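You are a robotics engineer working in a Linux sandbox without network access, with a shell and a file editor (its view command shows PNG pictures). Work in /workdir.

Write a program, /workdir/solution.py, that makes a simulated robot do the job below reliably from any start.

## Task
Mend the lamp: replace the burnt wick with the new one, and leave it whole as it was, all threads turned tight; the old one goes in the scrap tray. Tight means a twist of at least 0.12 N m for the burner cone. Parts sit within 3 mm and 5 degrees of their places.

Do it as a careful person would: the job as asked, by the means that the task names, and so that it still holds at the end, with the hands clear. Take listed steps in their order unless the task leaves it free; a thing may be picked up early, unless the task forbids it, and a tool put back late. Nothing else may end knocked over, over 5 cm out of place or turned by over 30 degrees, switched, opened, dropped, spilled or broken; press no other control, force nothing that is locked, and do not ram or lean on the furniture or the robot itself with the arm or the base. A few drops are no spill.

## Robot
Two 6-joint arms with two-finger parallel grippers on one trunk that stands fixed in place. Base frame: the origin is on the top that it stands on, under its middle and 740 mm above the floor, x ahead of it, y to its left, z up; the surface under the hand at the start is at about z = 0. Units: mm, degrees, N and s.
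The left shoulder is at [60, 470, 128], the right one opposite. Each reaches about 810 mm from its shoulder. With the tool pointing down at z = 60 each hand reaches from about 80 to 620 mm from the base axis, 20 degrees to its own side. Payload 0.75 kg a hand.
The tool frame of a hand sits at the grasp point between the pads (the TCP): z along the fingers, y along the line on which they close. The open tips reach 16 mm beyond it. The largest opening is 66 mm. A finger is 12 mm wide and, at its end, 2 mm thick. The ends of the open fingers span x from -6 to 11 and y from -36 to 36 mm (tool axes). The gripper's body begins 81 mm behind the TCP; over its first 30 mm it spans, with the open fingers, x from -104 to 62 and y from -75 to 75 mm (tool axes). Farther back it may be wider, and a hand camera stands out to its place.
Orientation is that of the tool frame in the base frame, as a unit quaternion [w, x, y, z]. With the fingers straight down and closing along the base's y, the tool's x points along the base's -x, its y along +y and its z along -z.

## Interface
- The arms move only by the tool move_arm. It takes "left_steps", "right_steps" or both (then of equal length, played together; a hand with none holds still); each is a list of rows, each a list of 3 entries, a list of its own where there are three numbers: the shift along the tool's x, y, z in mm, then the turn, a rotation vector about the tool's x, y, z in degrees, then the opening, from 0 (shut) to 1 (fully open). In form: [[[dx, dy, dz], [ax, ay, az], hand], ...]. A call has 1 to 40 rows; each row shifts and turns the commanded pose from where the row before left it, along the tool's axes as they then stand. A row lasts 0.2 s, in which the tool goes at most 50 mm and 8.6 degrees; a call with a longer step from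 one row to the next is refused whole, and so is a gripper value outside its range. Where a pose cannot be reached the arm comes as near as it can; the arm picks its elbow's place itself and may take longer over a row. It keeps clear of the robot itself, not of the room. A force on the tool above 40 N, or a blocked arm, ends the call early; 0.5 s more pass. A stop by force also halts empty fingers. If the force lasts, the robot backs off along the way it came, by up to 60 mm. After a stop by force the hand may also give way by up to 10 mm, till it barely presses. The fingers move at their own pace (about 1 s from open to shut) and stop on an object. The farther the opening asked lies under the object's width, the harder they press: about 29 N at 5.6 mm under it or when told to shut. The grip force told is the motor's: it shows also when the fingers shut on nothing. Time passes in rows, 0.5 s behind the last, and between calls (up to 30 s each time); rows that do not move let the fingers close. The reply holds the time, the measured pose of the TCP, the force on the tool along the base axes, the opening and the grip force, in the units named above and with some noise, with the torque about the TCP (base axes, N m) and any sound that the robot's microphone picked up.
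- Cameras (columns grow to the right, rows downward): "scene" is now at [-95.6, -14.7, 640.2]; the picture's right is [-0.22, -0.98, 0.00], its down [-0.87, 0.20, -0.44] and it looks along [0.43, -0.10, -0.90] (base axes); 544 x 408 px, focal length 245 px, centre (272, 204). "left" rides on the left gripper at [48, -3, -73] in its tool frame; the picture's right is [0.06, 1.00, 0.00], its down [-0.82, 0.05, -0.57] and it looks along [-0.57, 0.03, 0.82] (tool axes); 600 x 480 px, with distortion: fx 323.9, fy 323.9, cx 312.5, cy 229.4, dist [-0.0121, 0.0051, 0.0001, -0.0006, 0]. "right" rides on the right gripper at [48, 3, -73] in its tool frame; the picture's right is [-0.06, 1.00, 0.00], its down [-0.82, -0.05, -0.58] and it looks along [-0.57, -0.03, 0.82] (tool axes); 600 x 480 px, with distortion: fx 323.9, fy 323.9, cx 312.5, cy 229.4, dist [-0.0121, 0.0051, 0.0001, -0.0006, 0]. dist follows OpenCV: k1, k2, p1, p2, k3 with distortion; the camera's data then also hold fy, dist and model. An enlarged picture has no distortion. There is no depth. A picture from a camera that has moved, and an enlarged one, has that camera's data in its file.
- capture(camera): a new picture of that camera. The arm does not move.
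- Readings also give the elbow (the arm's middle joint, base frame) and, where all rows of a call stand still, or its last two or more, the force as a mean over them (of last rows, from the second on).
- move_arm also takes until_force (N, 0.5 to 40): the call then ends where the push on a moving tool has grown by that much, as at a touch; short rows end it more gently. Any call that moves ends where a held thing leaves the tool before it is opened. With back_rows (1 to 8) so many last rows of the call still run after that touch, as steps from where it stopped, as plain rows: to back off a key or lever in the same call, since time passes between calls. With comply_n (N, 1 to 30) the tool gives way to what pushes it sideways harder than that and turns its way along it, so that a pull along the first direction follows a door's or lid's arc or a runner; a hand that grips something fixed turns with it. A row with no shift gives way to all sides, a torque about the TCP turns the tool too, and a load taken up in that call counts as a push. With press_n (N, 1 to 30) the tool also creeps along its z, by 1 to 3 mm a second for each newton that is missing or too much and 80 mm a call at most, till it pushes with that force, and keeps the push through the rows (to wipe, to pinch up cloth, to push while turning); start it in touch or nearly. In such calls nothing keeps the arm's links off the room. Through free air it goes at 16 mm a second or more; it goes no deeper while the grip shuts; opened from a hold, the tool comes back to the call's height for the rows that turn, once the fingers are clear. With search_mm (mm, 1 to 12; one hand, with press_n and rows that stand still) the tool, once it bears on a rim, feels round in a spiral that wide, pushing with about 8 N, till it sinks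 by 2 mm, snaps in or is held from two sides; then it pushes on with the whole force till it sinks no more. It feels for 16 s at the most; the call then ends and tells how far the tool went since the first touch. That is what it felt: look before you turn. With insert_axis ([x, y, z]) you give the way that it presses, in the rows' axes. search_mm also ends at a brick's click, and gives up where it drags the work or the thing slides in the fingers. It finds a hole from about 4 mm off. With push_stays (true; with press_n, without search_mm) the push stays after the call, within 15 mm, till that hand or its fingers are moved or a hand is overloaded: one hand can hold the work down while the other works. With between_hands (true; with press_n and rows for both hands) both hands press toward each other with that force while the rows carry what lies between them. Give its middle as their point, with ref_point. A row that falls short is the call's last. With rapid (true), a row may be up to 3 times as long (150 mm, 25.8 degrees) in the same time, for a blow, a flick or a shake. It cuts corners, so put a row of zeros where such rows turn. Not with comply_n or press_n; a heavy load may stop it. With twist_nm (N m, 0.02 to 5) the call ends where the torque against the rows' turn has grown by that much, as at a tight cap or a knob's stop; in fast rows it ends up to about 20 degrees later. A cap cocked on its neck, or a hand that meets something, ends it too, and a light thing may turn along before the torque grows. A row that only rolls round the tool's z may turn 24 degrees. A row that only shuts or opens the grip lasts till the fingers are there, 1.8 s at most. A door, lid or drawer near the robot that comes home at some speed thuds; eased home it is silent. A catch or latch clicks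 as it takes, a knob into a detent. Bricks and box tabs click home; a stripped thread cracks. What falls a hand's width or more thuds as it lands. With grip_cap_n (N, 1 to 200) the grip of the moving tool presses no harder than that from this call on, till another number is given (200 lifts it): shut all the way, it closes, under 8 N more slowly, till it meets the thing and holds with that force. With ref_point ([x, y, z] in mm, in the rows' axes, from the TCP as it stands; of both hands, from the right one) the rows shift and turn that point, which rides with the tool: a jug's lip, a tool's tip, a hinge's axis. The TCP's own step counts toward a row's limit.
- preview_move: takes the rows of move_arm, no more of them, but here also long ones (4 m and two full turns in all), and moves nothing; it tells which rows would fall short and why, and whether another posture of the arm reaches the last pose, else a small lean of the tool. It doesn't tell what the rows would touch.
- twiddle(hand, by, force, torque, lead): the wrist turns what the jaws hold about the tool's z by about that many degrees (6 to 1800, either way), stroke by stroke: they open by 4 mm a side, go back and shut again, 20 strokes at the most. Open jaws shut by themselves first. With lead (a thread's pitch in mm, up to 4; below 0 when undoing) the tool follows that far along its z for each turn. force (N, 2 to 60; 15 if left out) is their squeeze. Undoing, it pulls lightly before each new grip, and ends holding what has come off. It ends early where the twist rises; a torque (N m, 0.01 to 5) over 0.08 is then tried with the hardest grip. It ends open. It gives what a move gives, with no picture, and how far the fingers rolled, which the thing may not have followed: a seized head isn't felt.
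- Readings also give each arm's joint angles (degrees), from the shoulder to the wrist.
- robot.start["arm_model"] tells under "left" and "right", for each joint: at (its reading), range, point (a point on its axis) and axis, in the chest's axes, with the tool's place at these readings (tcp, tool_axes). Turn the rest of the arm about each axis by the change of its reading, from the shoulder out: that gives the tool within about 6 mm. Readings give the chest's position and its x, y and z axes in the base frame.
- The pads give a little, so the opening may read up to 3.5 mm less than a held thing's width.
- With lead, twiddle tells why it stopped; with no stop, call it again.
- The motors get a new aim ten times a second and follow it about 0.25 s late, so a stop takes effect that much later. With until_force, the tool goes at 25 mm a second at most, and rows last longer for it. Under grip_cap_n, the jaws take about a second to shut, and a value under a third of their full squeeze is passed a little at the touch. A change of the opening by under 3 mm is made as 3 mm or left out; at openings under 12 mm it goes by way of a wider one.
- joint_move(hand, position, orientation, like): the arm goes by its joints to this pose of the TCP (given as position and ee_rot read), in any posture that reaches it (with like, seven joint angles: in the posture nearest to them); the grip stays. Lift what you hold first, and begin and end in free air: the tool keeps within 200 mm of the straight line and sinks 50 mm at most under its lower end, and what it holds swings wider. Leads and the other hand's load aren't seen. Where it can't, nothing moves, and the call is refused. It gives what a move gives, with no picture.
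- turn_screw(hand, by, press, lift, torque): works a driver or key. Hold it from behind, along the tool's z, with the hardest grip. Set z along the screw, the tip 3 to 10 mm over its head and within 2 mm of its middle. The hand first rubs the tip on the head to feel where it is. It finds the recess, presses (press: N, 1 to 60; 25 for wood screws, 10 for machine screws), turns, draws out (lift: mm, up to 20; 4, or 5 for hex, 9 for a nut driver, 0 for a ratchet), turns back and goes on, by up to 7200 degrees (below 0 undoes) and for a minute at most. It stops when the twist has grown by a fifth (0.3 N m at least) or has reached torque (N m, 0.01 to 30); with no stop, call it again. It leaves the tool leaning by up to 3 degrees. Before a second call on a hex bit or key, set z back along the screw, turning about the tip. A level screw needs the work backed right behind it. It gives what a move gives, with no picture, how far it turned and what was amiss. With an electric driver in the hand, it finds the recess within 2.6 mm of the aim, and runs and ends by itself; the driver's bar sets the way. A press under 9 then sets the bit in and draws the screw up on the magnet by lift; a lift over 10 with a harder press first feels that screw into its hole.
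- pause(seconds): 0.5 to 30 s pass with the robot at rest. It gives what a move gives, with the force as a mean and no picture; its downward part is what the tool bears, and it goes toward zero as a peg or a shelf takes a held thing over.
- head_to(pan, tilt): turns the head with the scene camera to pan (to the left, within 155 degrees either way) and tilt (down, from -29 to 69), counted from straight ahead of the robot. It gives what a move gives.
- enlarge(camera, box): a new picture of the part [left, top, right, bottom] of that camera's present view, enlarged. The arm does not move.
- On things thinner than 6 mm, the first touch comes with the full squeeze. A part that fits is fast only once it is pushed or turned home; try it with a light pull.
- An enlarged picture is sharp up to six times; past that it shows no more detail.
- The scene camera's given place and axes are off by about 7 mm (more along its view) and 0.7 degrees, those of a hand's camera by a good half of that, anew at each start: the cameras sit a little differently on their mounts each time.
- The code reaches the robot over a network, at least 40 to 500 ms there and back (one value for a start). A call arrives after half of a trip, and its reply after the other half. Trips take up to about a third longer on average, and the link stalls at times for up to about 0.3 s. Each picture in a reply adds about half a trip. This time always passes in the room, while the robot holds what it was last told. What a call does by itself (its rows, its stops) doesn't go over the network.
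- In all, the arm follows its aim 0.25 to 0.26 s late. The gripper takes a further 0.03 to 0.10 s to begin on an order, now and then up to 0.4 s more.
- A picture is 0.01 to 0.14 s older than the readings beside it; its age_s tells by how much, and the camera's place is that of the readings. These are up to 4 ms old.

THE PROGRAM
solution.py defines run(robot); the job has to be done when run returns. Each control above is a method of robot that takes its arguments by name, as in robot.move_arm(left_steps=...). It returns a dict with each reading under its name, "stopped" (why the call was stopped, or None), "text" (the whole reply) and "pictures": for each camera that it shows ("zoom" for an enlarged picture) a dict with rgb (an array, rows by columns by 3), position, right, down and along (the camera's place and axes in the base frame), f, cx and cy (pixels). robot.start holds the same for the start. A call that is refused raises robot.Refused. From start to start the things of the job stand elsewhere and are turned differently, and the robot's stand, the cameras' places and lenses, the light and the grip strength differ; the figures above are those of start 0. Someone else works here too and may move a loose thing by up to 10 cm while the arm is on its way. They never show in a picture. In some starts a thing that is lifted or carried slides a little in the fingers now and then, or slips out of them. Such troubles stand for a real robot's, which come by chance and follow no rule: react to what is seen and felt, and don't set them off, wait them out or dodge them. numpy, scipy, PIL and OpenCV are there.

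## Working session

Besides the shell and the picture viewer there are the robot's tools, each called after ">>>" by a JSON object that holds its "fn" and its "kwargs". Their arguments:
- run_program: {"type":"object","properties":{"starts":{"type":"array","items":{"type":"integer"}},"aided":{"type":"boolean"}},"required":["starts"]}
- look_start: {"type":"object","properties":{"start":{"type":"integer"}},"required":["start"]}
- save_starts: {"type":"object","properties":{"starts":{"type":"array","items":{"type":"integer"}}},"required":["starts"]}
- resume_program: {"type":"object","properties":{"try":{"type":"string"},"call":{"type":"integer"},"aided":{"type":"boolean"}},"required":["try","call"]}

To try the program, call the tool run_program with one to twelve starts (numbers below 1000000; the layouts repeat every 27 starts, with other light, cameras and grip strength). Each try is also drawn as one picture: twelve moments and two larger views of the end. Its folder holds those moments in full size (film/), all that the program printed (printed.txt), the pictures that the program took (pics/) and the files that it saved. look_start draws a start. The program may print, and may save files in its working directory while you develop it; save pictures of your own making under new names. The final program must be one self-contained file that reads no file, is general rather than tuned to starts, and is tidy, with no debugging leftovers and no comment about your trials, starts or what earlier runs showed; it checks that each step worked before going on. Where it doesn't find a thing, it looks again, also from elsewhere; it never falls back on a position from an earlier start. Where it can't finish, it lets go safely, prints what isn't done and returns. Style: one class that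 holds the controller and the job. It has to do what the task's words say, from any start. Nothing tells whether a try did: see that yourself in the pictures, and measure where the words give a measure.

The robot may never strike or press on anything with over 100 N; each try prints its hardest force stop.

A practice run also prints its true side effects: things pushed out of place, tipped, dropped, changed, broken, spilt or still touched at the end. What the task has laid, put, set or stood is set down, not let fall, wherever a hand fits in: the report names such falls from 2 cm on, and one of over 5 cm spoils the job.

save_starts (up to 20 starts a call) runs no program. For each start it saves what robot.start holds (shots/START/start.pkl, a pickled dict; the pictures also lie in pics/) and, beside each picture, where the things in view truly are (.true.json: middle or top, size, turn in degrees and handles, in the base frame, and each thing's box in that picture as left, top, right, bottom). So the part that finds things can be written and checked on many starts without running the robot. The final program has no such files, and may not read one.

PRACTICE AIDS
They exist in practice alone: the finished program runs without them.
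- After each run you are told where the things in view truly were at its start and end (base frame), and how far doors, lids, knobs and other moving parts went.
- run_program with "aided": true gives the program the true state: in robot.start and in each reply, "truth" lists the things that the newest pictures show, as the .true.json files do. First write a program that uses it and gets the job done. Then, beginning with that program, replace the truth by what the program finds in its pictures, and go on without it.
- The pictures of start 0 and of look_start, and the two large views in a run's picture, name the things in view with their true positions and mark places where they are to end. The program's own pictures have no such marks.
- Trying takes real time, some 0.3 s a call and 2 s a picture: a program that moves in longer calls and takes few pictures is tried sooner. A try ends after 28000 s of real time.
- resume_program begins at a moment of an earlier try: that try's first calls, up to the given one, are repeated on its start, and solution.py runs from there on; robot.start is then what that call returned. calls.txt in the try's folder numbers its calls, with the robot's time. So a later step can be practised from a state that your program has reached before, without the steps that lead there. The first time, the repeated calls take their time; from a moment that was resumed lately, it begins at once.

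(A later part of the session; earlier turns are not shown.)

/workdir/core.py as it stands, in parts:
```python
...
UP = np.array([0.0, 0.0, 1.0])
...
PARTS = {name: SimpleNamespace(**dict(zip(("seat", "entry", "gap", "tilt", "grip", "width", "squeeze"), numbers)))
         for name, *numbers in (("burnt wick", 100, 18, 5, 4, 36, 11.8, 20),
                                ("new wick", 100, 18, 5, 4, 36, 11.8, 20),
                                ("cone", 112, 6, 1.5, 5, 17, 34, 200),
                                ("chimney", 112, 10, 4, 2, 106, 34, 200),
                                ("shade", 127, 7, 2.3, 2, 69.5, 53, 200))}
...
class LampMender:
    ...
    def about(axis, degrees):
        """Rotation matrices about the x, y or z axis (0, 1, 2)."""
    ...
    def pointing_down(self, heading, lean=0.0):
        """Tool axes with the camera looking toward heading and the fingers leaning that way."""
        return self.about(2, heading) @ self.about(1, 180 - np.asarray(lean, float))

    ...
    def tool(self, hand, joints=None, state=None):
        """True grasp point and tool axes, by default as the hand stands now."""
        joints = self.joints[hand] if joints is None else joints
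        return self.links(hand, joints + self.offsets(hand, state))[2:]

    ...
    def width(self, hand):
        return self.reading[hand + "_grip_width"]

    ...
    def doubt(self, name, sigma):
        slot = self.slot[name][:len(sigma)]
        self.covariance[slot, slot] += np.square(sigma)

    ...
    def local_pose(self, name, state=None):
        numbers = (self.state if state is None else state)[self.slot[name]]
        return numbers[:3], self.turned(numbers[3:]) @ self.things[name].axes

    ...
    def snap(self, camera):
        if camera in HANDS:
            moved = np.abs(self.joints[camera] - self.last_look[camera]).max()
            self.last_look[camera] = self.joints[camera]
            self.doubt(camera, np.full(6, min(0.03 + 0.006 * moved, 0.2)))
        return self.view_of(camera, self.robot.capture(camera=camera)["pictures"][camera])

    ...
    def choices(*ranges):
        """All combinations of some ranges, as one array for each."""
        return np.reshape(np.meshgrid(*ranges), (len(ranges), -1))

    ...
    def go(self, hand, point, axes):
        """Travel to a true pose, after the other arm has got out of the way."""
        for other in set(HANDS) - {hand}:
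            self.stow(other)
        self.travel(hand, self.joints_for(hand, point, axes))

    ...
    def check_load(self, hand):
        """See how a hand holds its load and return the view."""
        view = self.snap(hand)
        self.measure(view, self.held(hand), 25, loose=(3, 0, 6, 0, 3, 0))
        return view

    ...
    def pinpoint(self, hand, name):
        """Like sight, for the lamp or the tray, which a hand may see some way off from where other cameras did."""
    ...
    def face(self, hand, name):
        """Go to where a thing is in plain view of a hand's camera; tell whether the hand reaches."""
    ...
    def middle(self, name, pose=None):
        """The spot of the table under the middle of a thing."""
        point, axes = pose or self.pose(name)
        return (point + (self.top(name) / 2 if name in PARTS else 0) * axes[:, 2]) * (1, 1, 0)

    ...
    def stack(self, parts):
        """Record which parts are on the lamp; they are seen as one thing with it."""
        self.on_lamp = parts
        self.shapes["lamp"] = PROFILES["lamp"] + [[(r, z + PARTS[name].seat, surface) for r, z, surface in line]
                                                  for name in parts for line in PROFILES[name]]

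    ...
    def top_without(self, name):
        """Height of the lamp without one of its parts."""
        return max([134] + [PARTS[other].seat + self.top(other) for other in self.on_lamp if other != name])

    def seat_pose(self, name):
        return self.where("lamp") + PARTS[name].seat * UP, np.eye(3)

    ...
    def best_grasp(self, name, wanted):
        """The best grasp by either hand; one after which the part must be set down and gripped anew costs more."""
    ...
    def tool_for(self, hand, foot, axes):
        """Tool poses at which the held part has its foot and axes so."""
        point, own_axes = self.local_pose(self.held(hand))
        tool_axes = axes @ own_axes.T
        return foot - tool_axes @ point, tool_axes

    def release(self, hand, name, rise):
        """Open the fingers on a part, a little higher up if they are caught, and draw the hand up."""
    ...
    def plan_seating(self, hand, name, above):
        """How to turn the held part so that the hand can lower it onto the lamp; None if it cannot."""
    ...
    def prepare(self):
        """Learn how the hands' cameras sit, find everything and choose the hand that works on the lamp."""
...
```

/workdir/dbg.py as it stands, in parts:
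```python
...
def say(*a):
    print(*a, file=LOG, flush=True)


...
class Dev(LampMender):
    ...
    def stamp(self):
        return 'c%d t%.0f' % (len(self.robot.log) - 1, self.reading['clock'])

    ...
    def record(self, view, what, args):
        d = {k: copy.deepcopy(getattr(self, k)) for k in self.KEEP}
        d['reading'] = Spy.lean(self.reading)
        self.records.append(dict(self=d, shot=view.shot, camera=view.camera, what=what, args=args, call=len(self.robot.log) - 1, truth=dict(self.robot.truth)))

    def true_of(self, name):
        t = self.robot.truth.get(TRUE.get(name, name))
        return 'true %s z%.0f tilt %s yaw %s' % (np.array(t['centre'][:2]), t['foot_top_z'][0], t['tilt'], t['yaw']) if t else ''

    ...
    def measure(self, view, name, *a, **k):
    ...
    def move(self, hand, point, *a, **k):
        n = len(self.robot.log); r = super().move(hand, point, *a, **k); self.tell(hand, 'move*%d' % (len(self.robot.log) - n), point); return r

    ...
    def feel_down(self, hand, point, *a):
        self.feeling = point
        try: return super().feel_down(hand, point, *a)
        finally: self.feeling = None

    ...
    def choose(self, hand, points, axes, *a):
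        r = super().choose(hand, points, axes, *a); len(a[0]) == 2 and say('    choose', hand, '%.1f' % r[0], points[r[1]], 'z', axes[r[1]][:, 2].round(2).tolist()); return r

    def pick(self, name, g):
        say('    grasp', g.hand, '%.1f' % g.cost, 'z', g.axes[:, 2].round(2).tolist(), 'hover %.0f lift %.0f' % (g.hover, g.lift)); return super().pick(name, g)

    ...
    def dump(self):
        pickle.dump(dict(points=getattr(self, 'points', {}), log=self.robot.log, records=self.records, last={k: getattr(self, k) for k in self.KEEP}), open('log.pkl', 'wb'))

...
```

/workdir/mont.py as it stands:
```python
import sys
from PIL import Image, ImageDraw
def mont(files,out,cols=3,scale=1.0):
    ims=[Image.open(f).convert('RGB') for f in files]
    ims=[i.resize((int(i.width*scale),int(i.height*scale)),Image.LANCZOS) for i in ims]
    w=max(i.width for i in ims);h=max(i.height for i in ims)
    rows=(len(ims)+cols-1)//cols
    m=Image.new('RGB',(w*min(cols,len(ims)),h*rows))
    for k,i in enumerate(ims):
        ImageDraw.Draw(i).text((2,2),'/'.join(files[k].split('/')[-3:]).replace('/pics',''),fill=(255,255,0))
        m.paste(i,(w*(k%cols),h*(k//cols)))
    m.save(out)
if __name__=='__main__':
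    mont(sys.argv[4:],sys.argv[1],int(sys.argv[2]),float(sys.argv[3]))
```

>>> {"fn": "run_program", "kwargs": {"starts": [240,241,242,243,244,245,246,247,248,249,250,251]}}

```text
start 240: the program ran to its end; ended at 773 s after 464 calls; force stops 0; side effects: none; picture: runs/037_start240/film.png
truly, at the start (base frame, mm): blue lamp base middle [56.0, 138.0, 67.0], turned -108.0 degrees; new wick middle [111.0, -9.0, 26.0], turned -105.0 degrees; glass chimney middle [56.0, 138.0, 175.0], turned -108.0 degrees; lamp shade middle [56.0, 138.0, 165.0], turned -108.0 degrees; burner cone middle [56.0, 138.0, 128.0], turned -108.0 degrees; scrap tray top [220.0, -111.0, 4.0], turned -104.0 degrees; leaflet middle [327.0, 295.0, 133.0], turned -71.0 degrees
truly, at the end (base frame, mm): blue lamp base middle [57.0, 144.0, 67.0], turned -108.0 degrees; new wick middle [57.0, 144.0, 126.0], turned -109.0 degrees; glass chimney middle [57.0, 145.0, 175.0], turned -95.0 degrees; lamp shade middle [57.0, 145.0, 165.0], turned -126.0 degrees; burner cone middle [57.0, 144.0, 128.0], turned 100.0 degrees; burnt wick middle [219.0, -92.0, 12.0], turned 155.0 degrees; scrap tray top [220.0, -111.0, 4.0], turned -104.0 degrees; leaflet middle [327.0, 295.0, 133.0], turned -71.0 degrees
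The lamp is mended and the burnt wick is in the tray.

start 241: the program ran to its end; ended at 698 s after 421 calls; force stops 0; side effects: none; picture: runs/037_start241/film.png
truly, at the start (base frame, mm): blue lamp base middle [168.0, 216.0, 67.0], turned -101.0 degrees; new wick middle [125.0, -105.0, 26.0], turned -44.0 degrees; glass chimney middle [168.0, 216.0, 175.0], turned -101.0 degrees; lamp shade middle [168.0, 216.0, 165.0], turned -101.0 degrees; scrap tray top [65.0, -239.0, 4.0], turned -110.0 degrees; leaflet middle [396.0, 444.0, 133.0], turned -77.0 degrees
truly, at the end (base frame, mm): blue lamp base middle [164.0, 222.0, 67.0], turned -103.0 degrees; new wick middle [164.0, 222.0, 126.0], turned -26.0 degrees; glass chimney middle [164.0, 221.0, 175.0], turned -95.0 degrees; lamp shade middle [164.0, 222.0, 165.0], turned -96.0 degrees; burner cone middle [164.0, 222.0, 128.0], turned 94.0 degrees; burnt wick middle [67.0, -239.0, 12.0], turned 167.0 degrees; scrap tray top [65.0, -239.0, 4.0], turned -110.0 degrees; leaflet middle [396.0, 444.0, 133.0], turned -77.0 degrees; scrap tray middle [65.0, -239.0, 11.0], turned -110.0 degrees
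The lamp is mended and the burnt wick is in the tray.

start 242: the program ran to its end; ended at 784 s after 500 calls; force stops 0; side effects: none; picture: runs/037_start242/film.png
truly, at the start (base frame, mm): blue lamp base middle [190.0, 59.0, 67.0], turned -137.0 degrees; new wick middle [177.0, -66.0, 26.0], turned 72.0 degrees; glass chimney middle [190.0, 59.0, 175.0], turned -137.0 degrees; lamp shade middle [190.0, 59.0, 165.0], turned -137.0 degrees; burner cone middle [190.0, 59.0, 128.0], turned -137.0 degrees; scrap tray top [200.0, -174.0, 4.0], turned -63.0 degrees; scrap tray middle [200.0, -174.0, 11.0], turned -63.0 degrees; leaflet middle [382.0, 422.0, 133.0], turned -77.0 degrees
truly, at the end (base frame, mm): blue lamp base middle [187.0, 67.0, 67.0], turned -135.0 degrees; new wick middle [187.0, 67.0, 126.0], turned 71.0 degrees; glass chimney middle [188.0, 66.0, 175.0], turned -146.0 degrees; lamp shade middle [188.0, 67.0, 165.0], turned -147.0 degrees; burner cone middle [187.0, 67.0, 128.0], turned 81.0 degrees; burnt wick middle [196.0, -161.0, 12.0], turned -168.0 degrees; scrap tray top [200.0, -174.0, 4.0], turned -63.0 degrees; leaflet middle [382.0, 422.0, 133.0], turned -77.0 degrees; scrap tray middle [200.0, -174.0, 11.0], turned -63.0 degrees
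The lamp is mended and the burnt wick is in the tray.

start 243: the program ran to its end; ended at 783 s after 470 calls; force stops 0; side effects: none; picture: runs/037_start243/film.png
truly, at the start (base frame, mm): blue lamp base middle [213.0, 139.0, 67.0], turned -74.0 degrees; new wick middle [212.0, -83.0, 26.0], turned 77.0 degrees; glass chimney middle [213.0, 139.0, 175.0], turned -74.0 degrees; lamp shade middle [213.0, 139.0, 165.0], turned -74.0 degrees; scrap tray top [31.0, -156.0, 4.0], turned -64.0 degrees; leaflet middle [300.0, 490.0, 133.0], turned -70.0 degrees
truly, at the end (base frame, mm): blue lamp base middle [210.0, 142.0, 67.0], turned -77.0 degrees; new wick middle [209.0, 142.0, 126.0], turned 89.0 degrees; glass chimney middle [209.0, 142.0, 175.0], turned -105.0 degrees; lamp shade middle [209.0, 141.0, 165.0], turned -74.0 degrees; burner cone middle [210.0, 142.0, 128.0], turned 45.0 degrees; burnt wick middle [31.0, -151.0, 12.0], turned 93.0 degrees; scrap tray top [31.0, -156.0, 4.0], turned -64.0 degrees; leaflet middle [300.0, 490.0, 133.0], turned -70.0 degrees
The cone is not where it was
The lamp is mended and the burnt wick is in the tray.

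start 244: the program ran to its end; ended at 759 s after 455 calls; force stops 0; side effects: none; picture: runs/037_start244/film.png
truly, at the start (base frame, mm): blue lamp base middle [57.0, 189.0, 67.0], turned -103.0 degrees; new wick middle [158.0, 69.0, 26.0], turned 9.0 degrees; glass chimney middle [57.0, 189.0, 175.0], turned -103.0 degrees; lamp shade middle [57.0, 189.0, 165.0], turned -103.0 degrees; scrap tray top [231.0, -233.0, 4.0], turned -129.0 degrees; leaflet middle [333.0, 275.0, 133.0], turned -94.0 degrees; scrap tray middle [231.0, -233.0, 11.0], turned -129.0 degrees
truly, at the end (base frame, mm): blue lamp base middle [55.0, 193.0, 67.0], turned -111.0 degrees; new wick middle [56.0, 193.0, 126.0], turned -27.0 degrees; glass chimney middle [54.0, 193.0, 175.0], turned -105.0 degrees; lamp shade middle [54.0, 193.0, 165.0], turned -105.0 degrees; burner cone middle [55.0, 193.0, 128.0], turned 86.0 degrees; burnt wick middle [231.0, -232.0, 12.0], turned -112.0 degrees; scrap tray top [230.0, -233.0, 4.0], turned -129.0 degrees; leaflet middle [333.0, 275.0, 133.0], turned -94.0 degrees; scrap tray middle [230.0, -233.0, 11.0], turned -129.0 degrees
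The lamp is mended and the burnt wick is in the tray.

start 245: the program ran to its end; ended at 806 s after 466 calls; force stops 0; side effects: none; picture: runs/037_start245/film.png
truly, at the start (base frame, mm): blue lamp base middle [104.0, 139.0, 67.0], turned -147.0 degrees; new wick middle [262.0, -55.0, 26.0], turned 27.0 degrees; glass chimney middle [104.0, 139.0, 175.0], turned -147.0 degrees; lamp shade middle [104.0, 139.0, 165.0], turned -147.0 degrees; scrap tray top [40.0, -208.0, 4.0], turned -119.0 degrees; leaflet middle [454.0, 420.0, 133.0], turned -97.0 degrees
truly, at the end (base frame, mm): blue lamp base middle [102.0, 146.0, 67.0], turned -148.0 degrees; new wick middle [102.0, 146.0, 126.0], turned 18.0 degrees; glass chimney middle [102.0, 145.0, 175.0], turned -145.0 degrees; lamp shade middle [101.0, 145.0, 165.0], turned -154.0 degrees; burner cone middle [102.0, 146.0, 128.0], turned 53.0 degrees; burnt wick middle [43.0, -191.0, 12.0], turned 161.0 degrees; scrap tray top [40.0, -208.0, 4.0], turned -119.0 degrees; leaflet middle [454.0, 420.0, 133.0], turned -97.0 degrees; scrap tray middle [40.0, -208.0, 11.0], turned -119.0 degrees
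The shade has slipped out of the fingers
The chimney has slipped out of the fingers
The lamp is mended and the burnt wick is in the tray.

start 246: the program ran to its end; ended at 865 s after 467 calls; force stops 0; side effects: none; picture: runs/037_start246/film.png
truly, at the start (base frame, mm): blue lamp base middle [160.0, 154.0, 67.0], turned -29.0 degrees; new wick middle [121.0, -37.0, 26.0], turned 77.0 degrees; glass chimney middle [160.0, 154.0, 175.0], turned -29.0 degrees; lamp shade middle [160.0, 154.0, 165.0], turned -29.0 degrees; scrap tray top [195.0, -222.0, 4.0], turned -101.0 degrees; leaflet middle [457.0, 319.0, 133.0], turned -102.0 degrees; scrap tray middle [195.0, -222.0, 11.0], turned -101.0 degrees
truly, at the end (base frame, mm): blue lamp base middle [153.0, 159.0, 67.0], turned -34.0 degrees; new wick middle [153.0, 159.0, 126.0], turned 106.0 degrees; glass chimney middle [153.0, 159.0, 175.0], turned -25.0 degrees; lamp shade middle [152.0, 159.0, 165.0], turned -49.0 degrees; burner cone middle [153.0, 159.0, 128.0], turned 166.0 degrees; burnt wick middle [190.0, -213.0, 12.0], turned 23.0 degrees; scrap tray top [195.0, -223.0, 4.0], turned -101.0 degrees; leaflet middle [457.0, 319.0, 133.0], turned -102.0 degrees; scrap tray middle [195.0, -223.0, 11.0], turned -101.0 degrees
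The shade is not where it was
The shade has slipped out of the fingers
The lamp is mended and the burnt wick is in the tray.

start 247: the program ran to its end; ended at 781 s after 449 calls; force stops 0; side effects: none; picture: runs/037_start247/film.png
truly, at the start (base frame, mm): blue lamp base middle [17.0, 138.0, 67.0], turned -91.0 degrees; new wick middle [138.0, -140.0, 8.0], turned -3.0 degrees; glass chimney middle [17.0, 138.0, 175.0], turned -91.0 degrees; lamp shade middle [17.0, 138.0, 165.0], turned -91.0 degrees; burner cone middle [17.0, 138.0, 128.0], turned -91.0 degrees; scrap tray top [195.0, 175.0, 4.0], turned -176.0 degrees; leaflet middle [445.0, 413.0, 133.0], turned -76.0 degrees; scrap tray middle [195.0, 175.0, 11.0], turned -176.0 degrees
truly, at the end (base frame, mm): blue lamp base middle [14.0, 139.0, 67.0], turned -93.0 degrees; new wick middle [14.0, 139.0, 126.0], turned -104.0 degrees; glass chimney middle [14.0, 139.0, 175.0], turned -91.0 degrees; lamp shade middle [14.0, 138.0, 165.0], turned -97.0 degrees; burner cone middle [14.0, 139.0, 128.0], turned 94.0 degrees; burnt wick middle [195.0, 176.0, 12.0], turned 83.0 degrees; scrap tray top [195.0, 174.0, 4.0], turned -176.0 degrees; leaflet middle [445.0, 413.0, 133.0], turned -76.0 degrees; scrap tray middle [195.0, 174.0, 11.0], turned -176.0 degrees
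The lamp is mended and the burnt wick is in the tray.

start 248: the program ran to its end; ended at 770 s after 464 calls; force stops 0; side effects: none; picture: runs/037_start248/film.png
truly, at the start (base frame, mm): blue lamp base middle [76.0, 189.0, 67.0], turned -109.0 degrees; new wick middle [263.0, 3.0, 26.0], turned -47.0 degrees; glass chimney middle [76.0, 189.0, 175.0], turned -109.0 degrees; lamp shade middle [76.0, 189.0, 165.0], turned -109.0 degrees; scrap tray top [241.0, -202.0, 4.0], turned -98.0 degrees; leaflet middle [380.0, 457.0, 133.0], turned -85.0 degrees; scrap tray middle [241.0, -202.0, 11.0], turned -98.0 degrees
truly, at the end (base frame, mm): blue lamp base middle [77.0, 191.0, 67.0], turned -109.0 degrees; new wick middle [77.0, 191.0, 126.0], turned -68.0 degrees; glass chimney middle [76.0, 192.0, 175.0], turned -93.0 degrees; lamp shade middle [77.0, 191.0, 165.0], turned -106.0 degrees; burner cone middle [77.0, 191.0, 128.0], turned 106.0 degrees; burnt wick middle [241.0, -189.0, 12.0], turned 159.0 degrees; scrap tray top [241.0, -202.0, 4.0], turned -98.0 degrees; leaflet middle [380.0, 457.0, 133.0], turned -85.0 degrees; scrap tray middle [241.0, -202.0, 11.0], turned -98.0 degrees
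The lamp or something else has stopped the left hand
The lamp is mended and the burnt wick is in the tray.

start 249: the program ran to its end; ended at 1065 s after 505 calls; force stops 0; side effects: lamp chimney broken; picture: runs/037_start249/film.png
truly, at the start (base frame, mm): blue lamp base middle [258.0, -47.0, 67.0], turned -20.0 degrees; new wick middle [138.0, 126.0, 26.0], turned 43.0 degrees; glass chimney middle [258.0, -47.0, 175.0], turned -20.0 degrees; lamp shade middle [258.0, -47.0, 165.0], turned -20.0 degrees; scrap tray top [217.0, -242.0, 4.0], turned -102.0 degrees; leaflet middle [450.0, 367.0, 133.0], turned -97.0 degrees; scrap tray middle [217.0, -242.0, 11.0], turned -102.0 degrees
truly, at the end (base frame, mm): blue lamp base middle [256.0, -52.0, 67.0], turned -18.0 degrees; new wick middle [257.0, -52.0, 126.0], turned 31.0 degrees; glass chimney middle [-597.0, -6455.0, -60678.0], turned -95.0 degrees; lamp shade middle [379.0, -277.0, 38.0], turned -55.0 degrees; burner cone middle [256.0, -52.0, 128.0], turned 169.0 degrees; burnt wick middle [215.0, -242.0, 12.0], turned -135.0 degrees; scrap tray top [217.0, -242.0, 4.0], turned -102.0 degrees; leaflet middle [450.0, 367.0, 133.0], turned -97.0 degrees; scrap tray middle [217.0, -242.0, 11.0], turned -102.0 degrees
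The chimney has slipped out of the fingers
The chimney seems to be where no hand can get at it
The chimney is not where it was
The chimney has been missed by the fingers
The chimney is not where it was
The chimney seems to be where no hand can get at it
The chimney is not where it was
Trouble: the chimney could not be brought to the lamp
Not done: chimney to the lamp, shade to the lamp

start 250: the program ran to its end; ended at 813 s after 501 calls; force stops 0; side effects: none; picture: runs/037_start250/film.png
truly, at the start (base frame, mm): blue lamp base middle [75.0, 218.0, 67.0], turned -164.0 degrees; new wick middle [106.0, 54.0, 26.0], turned 117.0 degrees; glass chimney middle [75.0, 218.0, 175.0], turned -164.0 degrees; lamp shade middle [75.0, 218.0, 165.0], turned -164.0 degrees; scrap tray top [128.0, -160.0, 4.0], turned 84.0 degrees; leaflet middle [373.0, 464.0, 133.0], turned -102.0 degrees
truly, at the end (base frame, mm): blue lamp base middle [77.0, 220.0, 67.0], turned -160.0 degrees; new wick middle [77.0, 220.0, 126.0], turned 103.0 degrees; glass chimney middle [77.0, 220.0, 175.0], turned -167.0 degrees; lamp shade middle [75.0, 226.0, 169.0], turned -169.0 degrees; burner cone middle [77.0, 220.0, 128.0], turned 119.0 degrees; burnt wick middle [120.0, -144.0, 12.0], turned -150.0 degrees; scrap tray top [128.0, -160.0, 4.0], turned 84.0 degrees; leaflet middle [373.0, 464.0, 133.0], turned -102.0 degrees; scrap tray middle [128.0, -160.0, 11.0], turned 84.0 degrees
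The lamp is mended and the burnt wick is in the tray.

start 251: the program ran to its end; ended at 732 s after 408 calls; force stops 0; side effects: none; picture: runs/037_start251/film.png
truly, at the start (base frame, mm): blue lamp base middle [26.0, 134.0, 67.0], turned -72.0 degrees; glass chimney middle [26.0, 134.0, 175.0], turned -72.0 degrees; lamp shade middle [26.0, 134.0, 165.0], turned -72.0 degrees; burner cone middle [26.0, 134.0, 128.0], turned -72.0 degrees; scrap tray top [201.0, -198.0, 4.0], turned -75.0 degrees; leaflet middle [332.0, 429.0, 133.0], turned -94.0 degrees; scrap tray middle [201.0, -198.0, 11.0], turned -75.0 degrees
truly, at the end (base frame, mm): blue lamp base middle [26.0, 137.0, 67.0], turned -72.0 degrees; new wick middle [26.0, 138.0, 126.0], turned -92.0 degrees; glass chimney middle [27.0, 138.0, 175.0], turned -88.0 degrees; lamp shade middle [28.0, 138.0, 165.0], turned -73.0 degrees; burner cone middle [26.0, 137.0, 128.0], turned 136.0 degrees; burnt wick middle [197.0, -177.0, 12.0], turned -178.0 degrees; scrap tray top [201.0, -199.0, 4.0], turned -75.0 degrees; leaflet middle [332.0, 429.0, 133.0], turned -94.0 degrees; scrap tray middle [201.0, -199.0, 11.0], turned -75.0 degrees
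The lamp is mended and the burnt wick is in the tray.
```

```bash
cd /workdir; ls runs/037_start250/pics/*.png | awk -F/ '{print $NF}' | tail -14 | tr '\n' ' '; tail -42 runs/037_start250/calls.txt | awk '{printf "%s:%s ", $1, substr($4,1,1)}'; python3 mont.py v.png 3 0.7 $(ls runs/037_start250/pics/*.png | tail -6)
```

```text
450_left.png 452_left.png 461_left.png 480_left.png 483_left.png 487_left.png 494_left.png 499_left.png 501_left.png 507_left.png 521_left.png 523_left.png 530_left.png 545_left.png 460:c 461:m 462:m 463:m 464:m 465:m 466:m 467:m 468:m 469:m 470:m 471:m 472:m 473:m 474:c 475:m 476:c 477:m 478:m 479:m 480:m 481:m 482:m 483:c 484:m 485:m 486:m 487:m 488:m 489:m 490:m 491:m 492:m 493:m 494:m 495:m 496:m 497:c 498:m 499:m 500:m 501:m 
```

View /workdir/v.png

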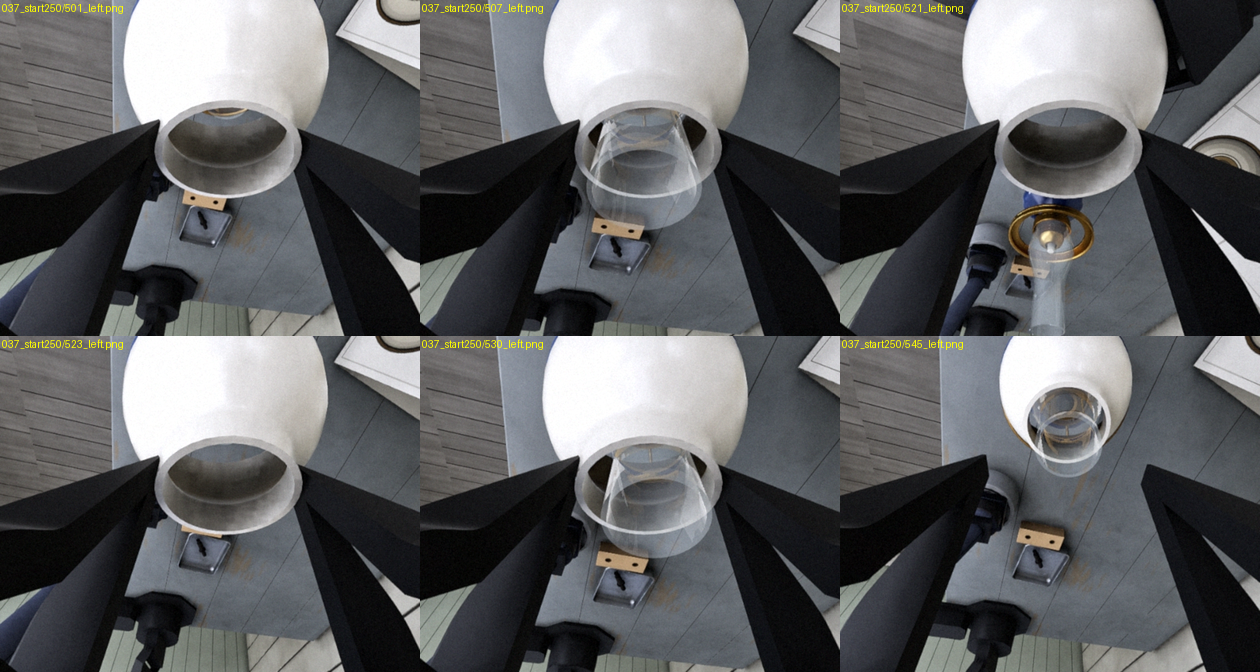

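View /workdir/runs/037_start249/film.png

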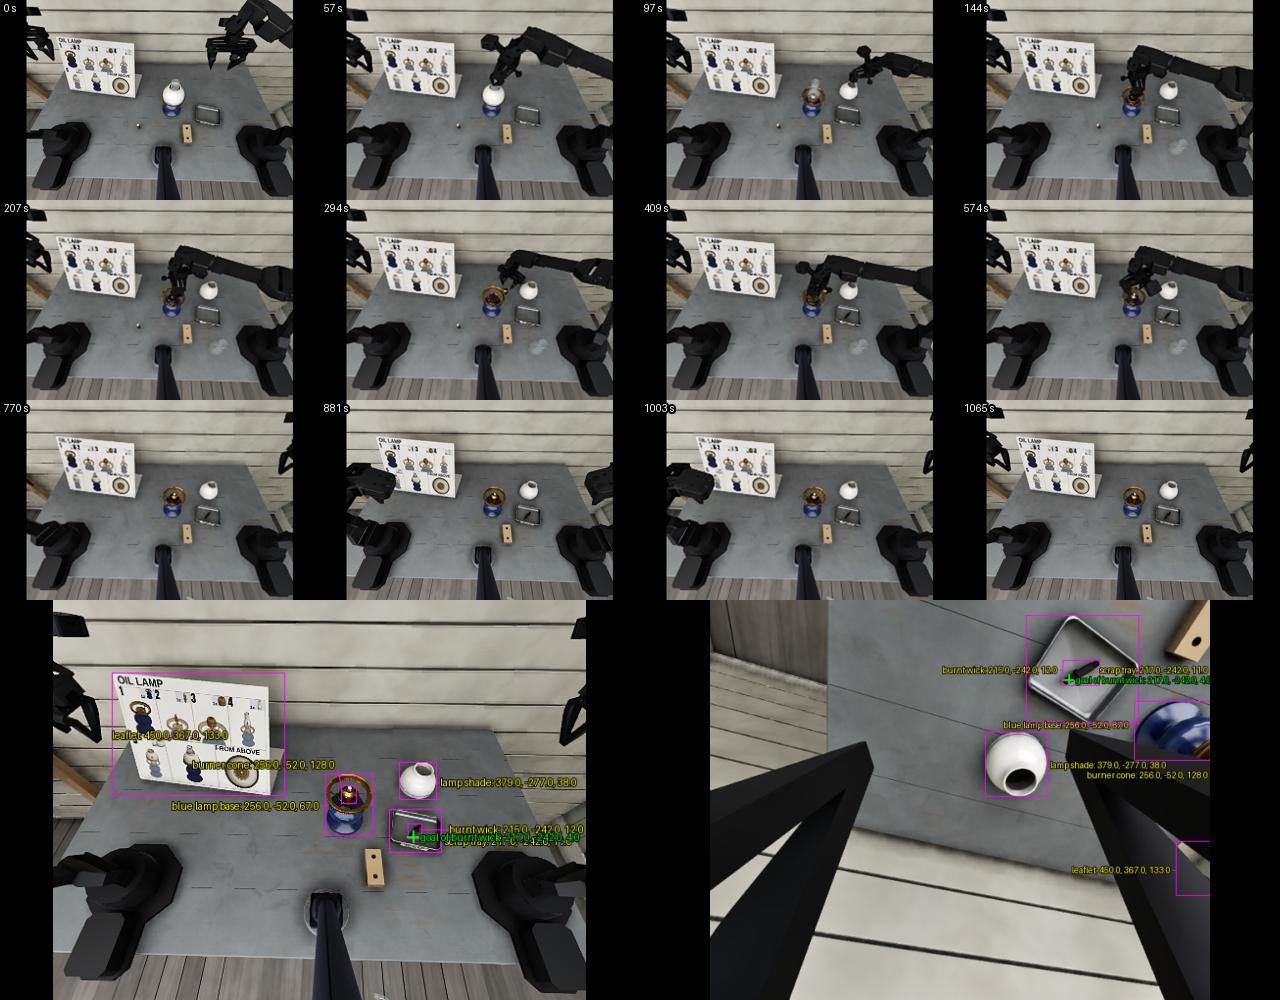

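```bash
cd /workdir && ls runs/037_start249/pics/*.png | awk -F/ '{print $NF}' | sed 's/.png//' | tail -62 | tr '\n' ' '; echo; awk '$2>570 && $2<800 {printf "%s:%d%s ", $1, $2, substr($4,1,1)}' runs/037_start249/calls.txt
```

```text
295_right 308_right 325_right 343_right 367_right 370_right 372_right 378_right 389_right 393_left 395_left 397_left 400_right 402_right 403_scene 406_right 413_right 417_left 419_left 421_left 424_right 426_right 427_scene 430_left 433_left 441_right 445_left 447_left 449_left 452_right 454_right 455_scene 458_right 461_right 463_right 470_right 478_right 482_left 484_left 486_left 489_right 491_right 492_scene 495_right 498_right 505_right 509_left 511_left 513_left 516_right 518_right 519_scene 522_right 528_right 532_left 534_left 537_left 540_right 542_right 543_scene 546_right 549_right 
301:574m 302:574c 303:575m 304:577m 305:579m 306:580m 307:582m 308:583m 309:584m 310:594m 311:595m 312:596m 313:598m 314:599m 315:600m 316:602m 317:603m 318:605m 319:607m 320:608m 321:609m 322:611m 323:613m 324:615m 325:615c 326:617m 327:622m 328:622c 329:624m 330:624c 331:625m 332:628m 333:629m 334:630m 335:631m 336:631c 337:632m 338:634m 339:636m 340:639m 341:640m 342:642m 343:644m 344:647m 345:650m 346:650c 347:654m 348:655m 349:657m 350:657c 351:659m 352:660c 353:662m 354:662c 355:663m 356:666m 357:667c 358:669m 359:669c 360:669c 361:691m 362:694m 363:694c 364:700m 365:701m 366:705m 367:706m 368:708m 369:709c 370:712m 371:713m 372:715m 373:715c 374:718m 375:718c 376:721m 377:721c 378:722m 379:725m 380:725c 381:728m 382:728c 383:728c 384:750m 385:756m 386:756c 387:762m 388:765m 389:765c 390:766m 391:770m 392:771m 393:773m 394:778m 395:782m 396:782c 397:785m 398:787m 399:789m 400:789c 401:791m 402:791c 403:794m 404:794c 405:795m 406:798m 407:798c 
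```

```bash
cd /workdir && P=runs/037_start249/pics; python3 mont.py v.png 3 0.7 $P/378_right.png $P/389_right.png $P/397_left.png $P/400_right.png $P/402_right.png $P/403_scene.png
```

```text
(no output)
```

View /workdir/v.png

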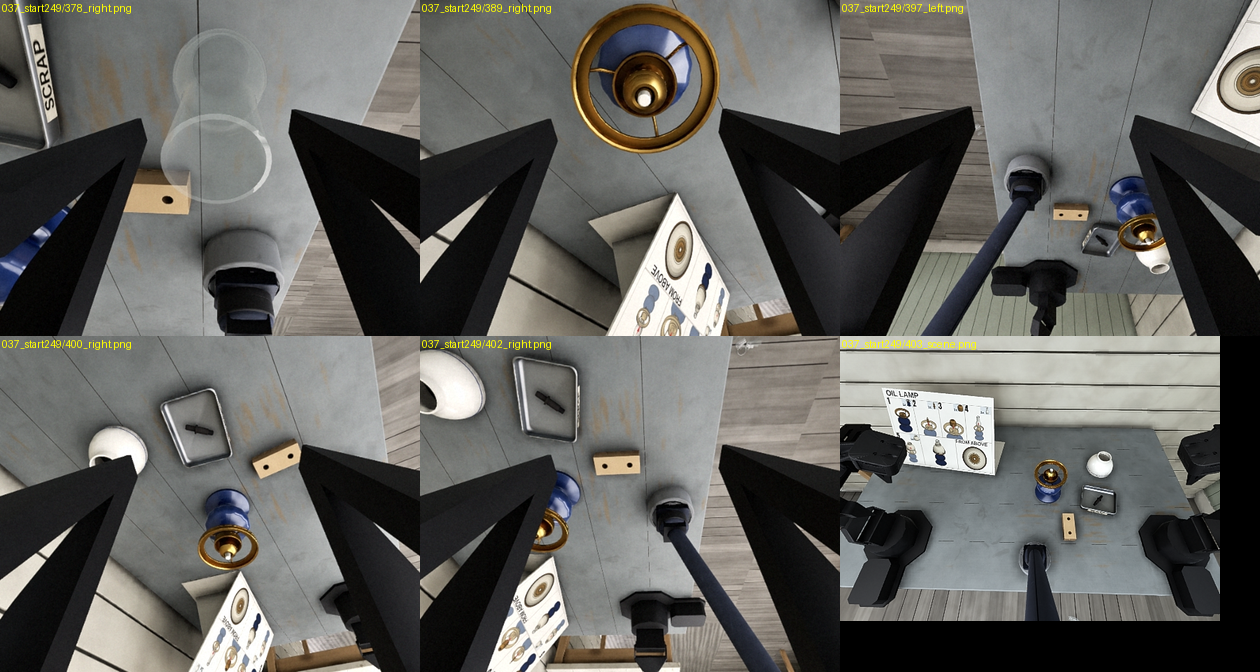

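```bash
cd /workdir && cat rec.py; sed -n 85,170p dbg.py; cat build.py
```

```text
from core import *
import dev,pickle,glob,copy
from vis0 import tile
np.set_printoptions(precision=2,suppress=True,linewidth=190)
class Run:
    def __init__(s,name):
        s.d='runs/'+name; s.L=pickle.load(open(s.d+'/log.pkl','rb')); s.recs=s.L['records']
        fs=sorted(glob.glob(s.d+'/pics/*.png')); first=[f for f in fs if '/000_' in f]; s.first=first; n=sum(bool(x[2].get('pictures')) for x in s.L['log'][1:]); s.fs=[None]+[f for f in fs if f not in first][-n:]
        s.start=pickle.load(open('shots/0/start.pkl','rb'))
    def file(s,r):
        return s.fs[r['shot']] if r['shot'] else s.d+'/pics/000_%s.png'%r['camera']
    def at(s,k,shapes=True):
        r=s.recs[k]
        class R: start=s.start
        m=LampMender(R); keep=m.shapes; m.__dict__.update(copy.deepcopy(r['self']))
        if not shapes or not m.shapes: m.shapes=keep
        p=dev.load(s.file(r)); v=m.view_of(r['camera'],p); v.rgb=p['rgb']
        r0=[x for x in s.recs if x['shot']==r['shot'] and x['camera']==r['camera']][0]
        if v.camera in HANDS: v.joints=r0['self']['joints'][v.camera]; v.width=r0['self']['reading'][v.camera+'_grip_width']
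        return m,v,r
    def shot(s,n,**k):
        return s.at([i for i,r in enumerate(s.recs) if r['shot']==n][0],**k)
def over(m,v,names,s=1,state=None,gamma=.75):
    im=(255*(v.rgb/255.)**gamma).astype(np.uint8)
    if s!=1: im=cv2.resize(im,None,fx=s,fy=s,interpolation=cv2.INTER_CUBIC)
    for n in names:
        e=m.outline(v,n)
        if not len(e.points): continue
        uv=m.project(v,n,e.points,state)+.5; g=e.steps.any(1); dev.draw(im,uv[g],s=s,r=.8); dev.draw(im,uv[~g],(0,255,0),s=s,r=.8)
    return im
    def measure(self, view, name, *a, **k):
        self.record(view, 'measure', (name, a, k))
        self.last_fit = None
        before = self.local_pose(name)[0].copy() if name in self.things else 0
        ok = super().measure(view, name, *a, **k)
        f = self.last_fit
        extra = ''
        if name in self.things:
            extra = '%s d%s' % (self.where(name), self.local_pose(name)[0] - before)
            if self.things[name].hand: extra += ' inhand %s rot %s' % (self.local_pose(name)[0], self.state[self.slot[name]][3:5])
        say('     ', self.stamp(), 'shot', view.shot, 'rec', len(self.records) - 1, view.camera, 'measure', name, 'ok' if ok else 'NO', f and ('m%.2f q%.2f s%.0f' % (f.merit, f.quality, f.strain)), extra, self.true_of(name))
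        return ok

    def search(self, views, name, *a, **k):
        t = time.time()
        found = super().search(views, name, *a, **k)
        say('     search', name, '%.0fs' % (time.time() - t), [(round(s, 2), p[0].round().tolist()) for s, p in found[:4]])
        return found

    def tell(self, hand, tag, aim=None):
        p, R = self.tool(hand)
        r = self.reading
        say('   ', self.stamp(), tag, hand, 'tcp', p, '' if aim is None else 'err %s' % (p - aim), 'F', r[hand + '_contact_force'], 'Tz', r[hand + '_ft_torque'][2], 'w', r[hand + '_grip_width'], 'q', self.joints[hand].round())

    def move(self, hand, point, *a, **k):
        n = len(self.robot.log); r = super().move(hand, point, *a, **k); self.tell(hand, 'move*%d' % (len(self.robot.log) - n), point); return r

    def travel(self, hand, goal):
        super().travel(hand, goal); self.tell(hand, 'travel', self.tool(hand, goal)[0])

    def feel_down(self, hand, point, *a):
        self.feeling = point
        try: return super().feel_down(hand, point, *a)
        finally: self.feeling = None

    def follow(self, hand, *a, **k):
        r = super().follow(hand, *a, **k)
        if getattr(self, 'feeling', None) is not None: self.tell(hand, '  feel %.1f' % (self.tool(hand, a[0][-1])[0][2] - self.feeling[2]), self.feeling)
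        return r

    def squeeze(self, hand, name):
        try: super().squeeze(hand, name)
        finally: self.tell(hand, 'squeeze %s' % self.reading[hand + '_grasp_force'])

    def relax(self, hand):
        r, p = self.reading, self.tool(hand)[0]; super().relax(hand)
        say('    relax: F', r[hand + '_contact_force'], 'Tz', r[hand + '_ft_torque'][2], 'moved', self.tool(hand)[0] - p)

    def turn(self, hand, by, *a, **k):
        r = super().turn(hand, by, *a, **k); self.tell(hand, 'turn %.0f %s -> %.0f %s tw%.2f' % (by, a, r.angle, r.done, r.twist))
        if self.robot.truth: self.robot.capture(camera=hand); say('        ', self.true_of('lamp'), '|', self.true_of('cone'))
        return r

    def choose(self, hand, points, axes, *a):
        r = super().choose(hand, points, axes, *a); len(a[0]) == 2 and say('    choose', hand, '%.1f' % r[0], points[r[1]], 'z', axes[r[1]][:, 2].round(2).tolist()); return r

    def pick(self, name, g):
        say('    grasp', g.hand, '%.1f' % g.cost, 'z', g.axes[:, 2].round(2).tolist(), 'hover %.0f lift %.0f' % (g.hover, g.lift)); return super().pick(name, g)

    def bring(self, name, place):
        self.checkpoint('%s>%s' % (name.replace(' ', ''), place)); say('=====', self.stamp(), name, place); return super().bring(name, place)

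    def dump(self):
        pickle.dump(dict(points=getattr(self, 'points', {}), log=self.robot.log, records=self.records, last={k: getattr(self, k) for k in self.KEEP}), open('log.pkl', 'wb'))

    def checkpoint(self, tag):
        d = copy.deepcopy({k: v for k, v in self.__dict__.items() if k not in ('robot', 'records', 'points', 'last_fit', 'reading')})
        d['reading'] = Spy.lean(self.reading)
        self.__dict__.setdefault('points', {})[tag] = (len(self.robot.log) - 1, d)

    @classmethod
    def restore(cls, robot, blob):
        import base64, zlib
        self = cls.__new__(cls)
        self.__dict__.update(pickle.loads(zlib.decompress(base64.b64decode(blob))))
        self.robot, self.records = Spy(robot), []
        return self
import sys,glob
src=''.join(open(f).read() for f in sorted(glob.glob('src/*.py')))
open('core.py','w').write(src)
if len(sys.argv)>1: open('solution.py','w').write(src+''.join('\n\n'+open(f).read() for f in sys.argv[1:] if f!='final'))
```

```bash
cd /workdir && cat > exp_h.py <<'E'
def side(m, hand, back, height):
    heading, lean, farther = m.choices(range(0, 360, 15), (0, -15, 15, -30, 30), (0, 50, 100))
    axes = m.pointing_down(heading, lean)
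    points = m.middle("lamp") + axes @ (back, 0, -height) - farther[:, None] * axes[..., 2]
    cost, index = m.choose(hand, points, axes, (0,), m.width(hand), (), 0.1 * (np.abs(lean) + farther))
    if cost < np.inf:
        m.go(hand, points[index], axes[index])
    say('   side', back, height, '%.1f' % cost, heading[index], lean[index], farther[index])


def run(robot):
    m = Dev(robot)
    rng = np.random.default_rng(int(abs(robot.start['left_position'][1]) * 10))
    try:
        m.prepare()
        name, part = 'shade', PARTS['shade']
        for k, off in enumerate((3.5, 0, 4.5, 3.0, 0, 6.0)):
            say('===== cycle', k, off)
            hand = m.pick(name, m.best_grasp(name, m.lamp_hand))
            above = m.top_without(name) + 12 - part.seat
            m.face(hand, 'lamp'); m.pinpoint(hand, 'lamp')
            spin = m.plan_seating(hand, name, above)
            aside = np.zeros(3)
            pose = lambda h: m.tool_for(hand, m.seat_pose(name)[0] + aside + h * UP, spin)
            tip = m.local_pose(name)[0]
            m.go(hand, *pose(above)); m.check_load(hand)
            m.move(hand, *pose(above), step=8, within=1.5, tip=tip)
            m.move(hand, *pose(part.entry + 8), step=8, within=1.0, tip=tip)
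            m.measure(m.check_load(hand), 'lamp', 30, loose=(3, 3, 0, 0, 0, 0))
            aside = m.about(2, rng.uniform(0, 360)) @ (off, 0, 0)
            m.move(hand, *pose(part.entry + 3), step=8, within=0.7, tip=tip)
            lag = m.feel_down(hand, *pose(0), 8)
            say('   LAG %.1f' % lag, 'aside', aside, m.true_of('shade'), '|', m.true_of('lamp'))
            m.release(hand, name, m.top_without(name) + 40 - m.tool(hand)[0][2])
            m.doubt('lamp', (1, 1))
            for tag, where in (('top', None), ('far', (210, 250)), ('near', (140, 240))):
                if where: side(m, hand, *where)
                v = m.snap(hand); m.record(v, 'check', (tag, k, lag))
            say('   AFTER', m.true_of('shade'), '|', m.true_of('lamp'))
            m.stack(m.on_lamp + [name])
        print('finished', m.stamp())
    except Exception as e:
        say(traceback.format_exc()); print('FAILED', m.stamp(), repr(e))
    finally:
        m.dump()
E
python3 build.py dbg.py exp_h.py && python3 -c "import solution"; rm -f log.txt
```

```text
(no output)
```

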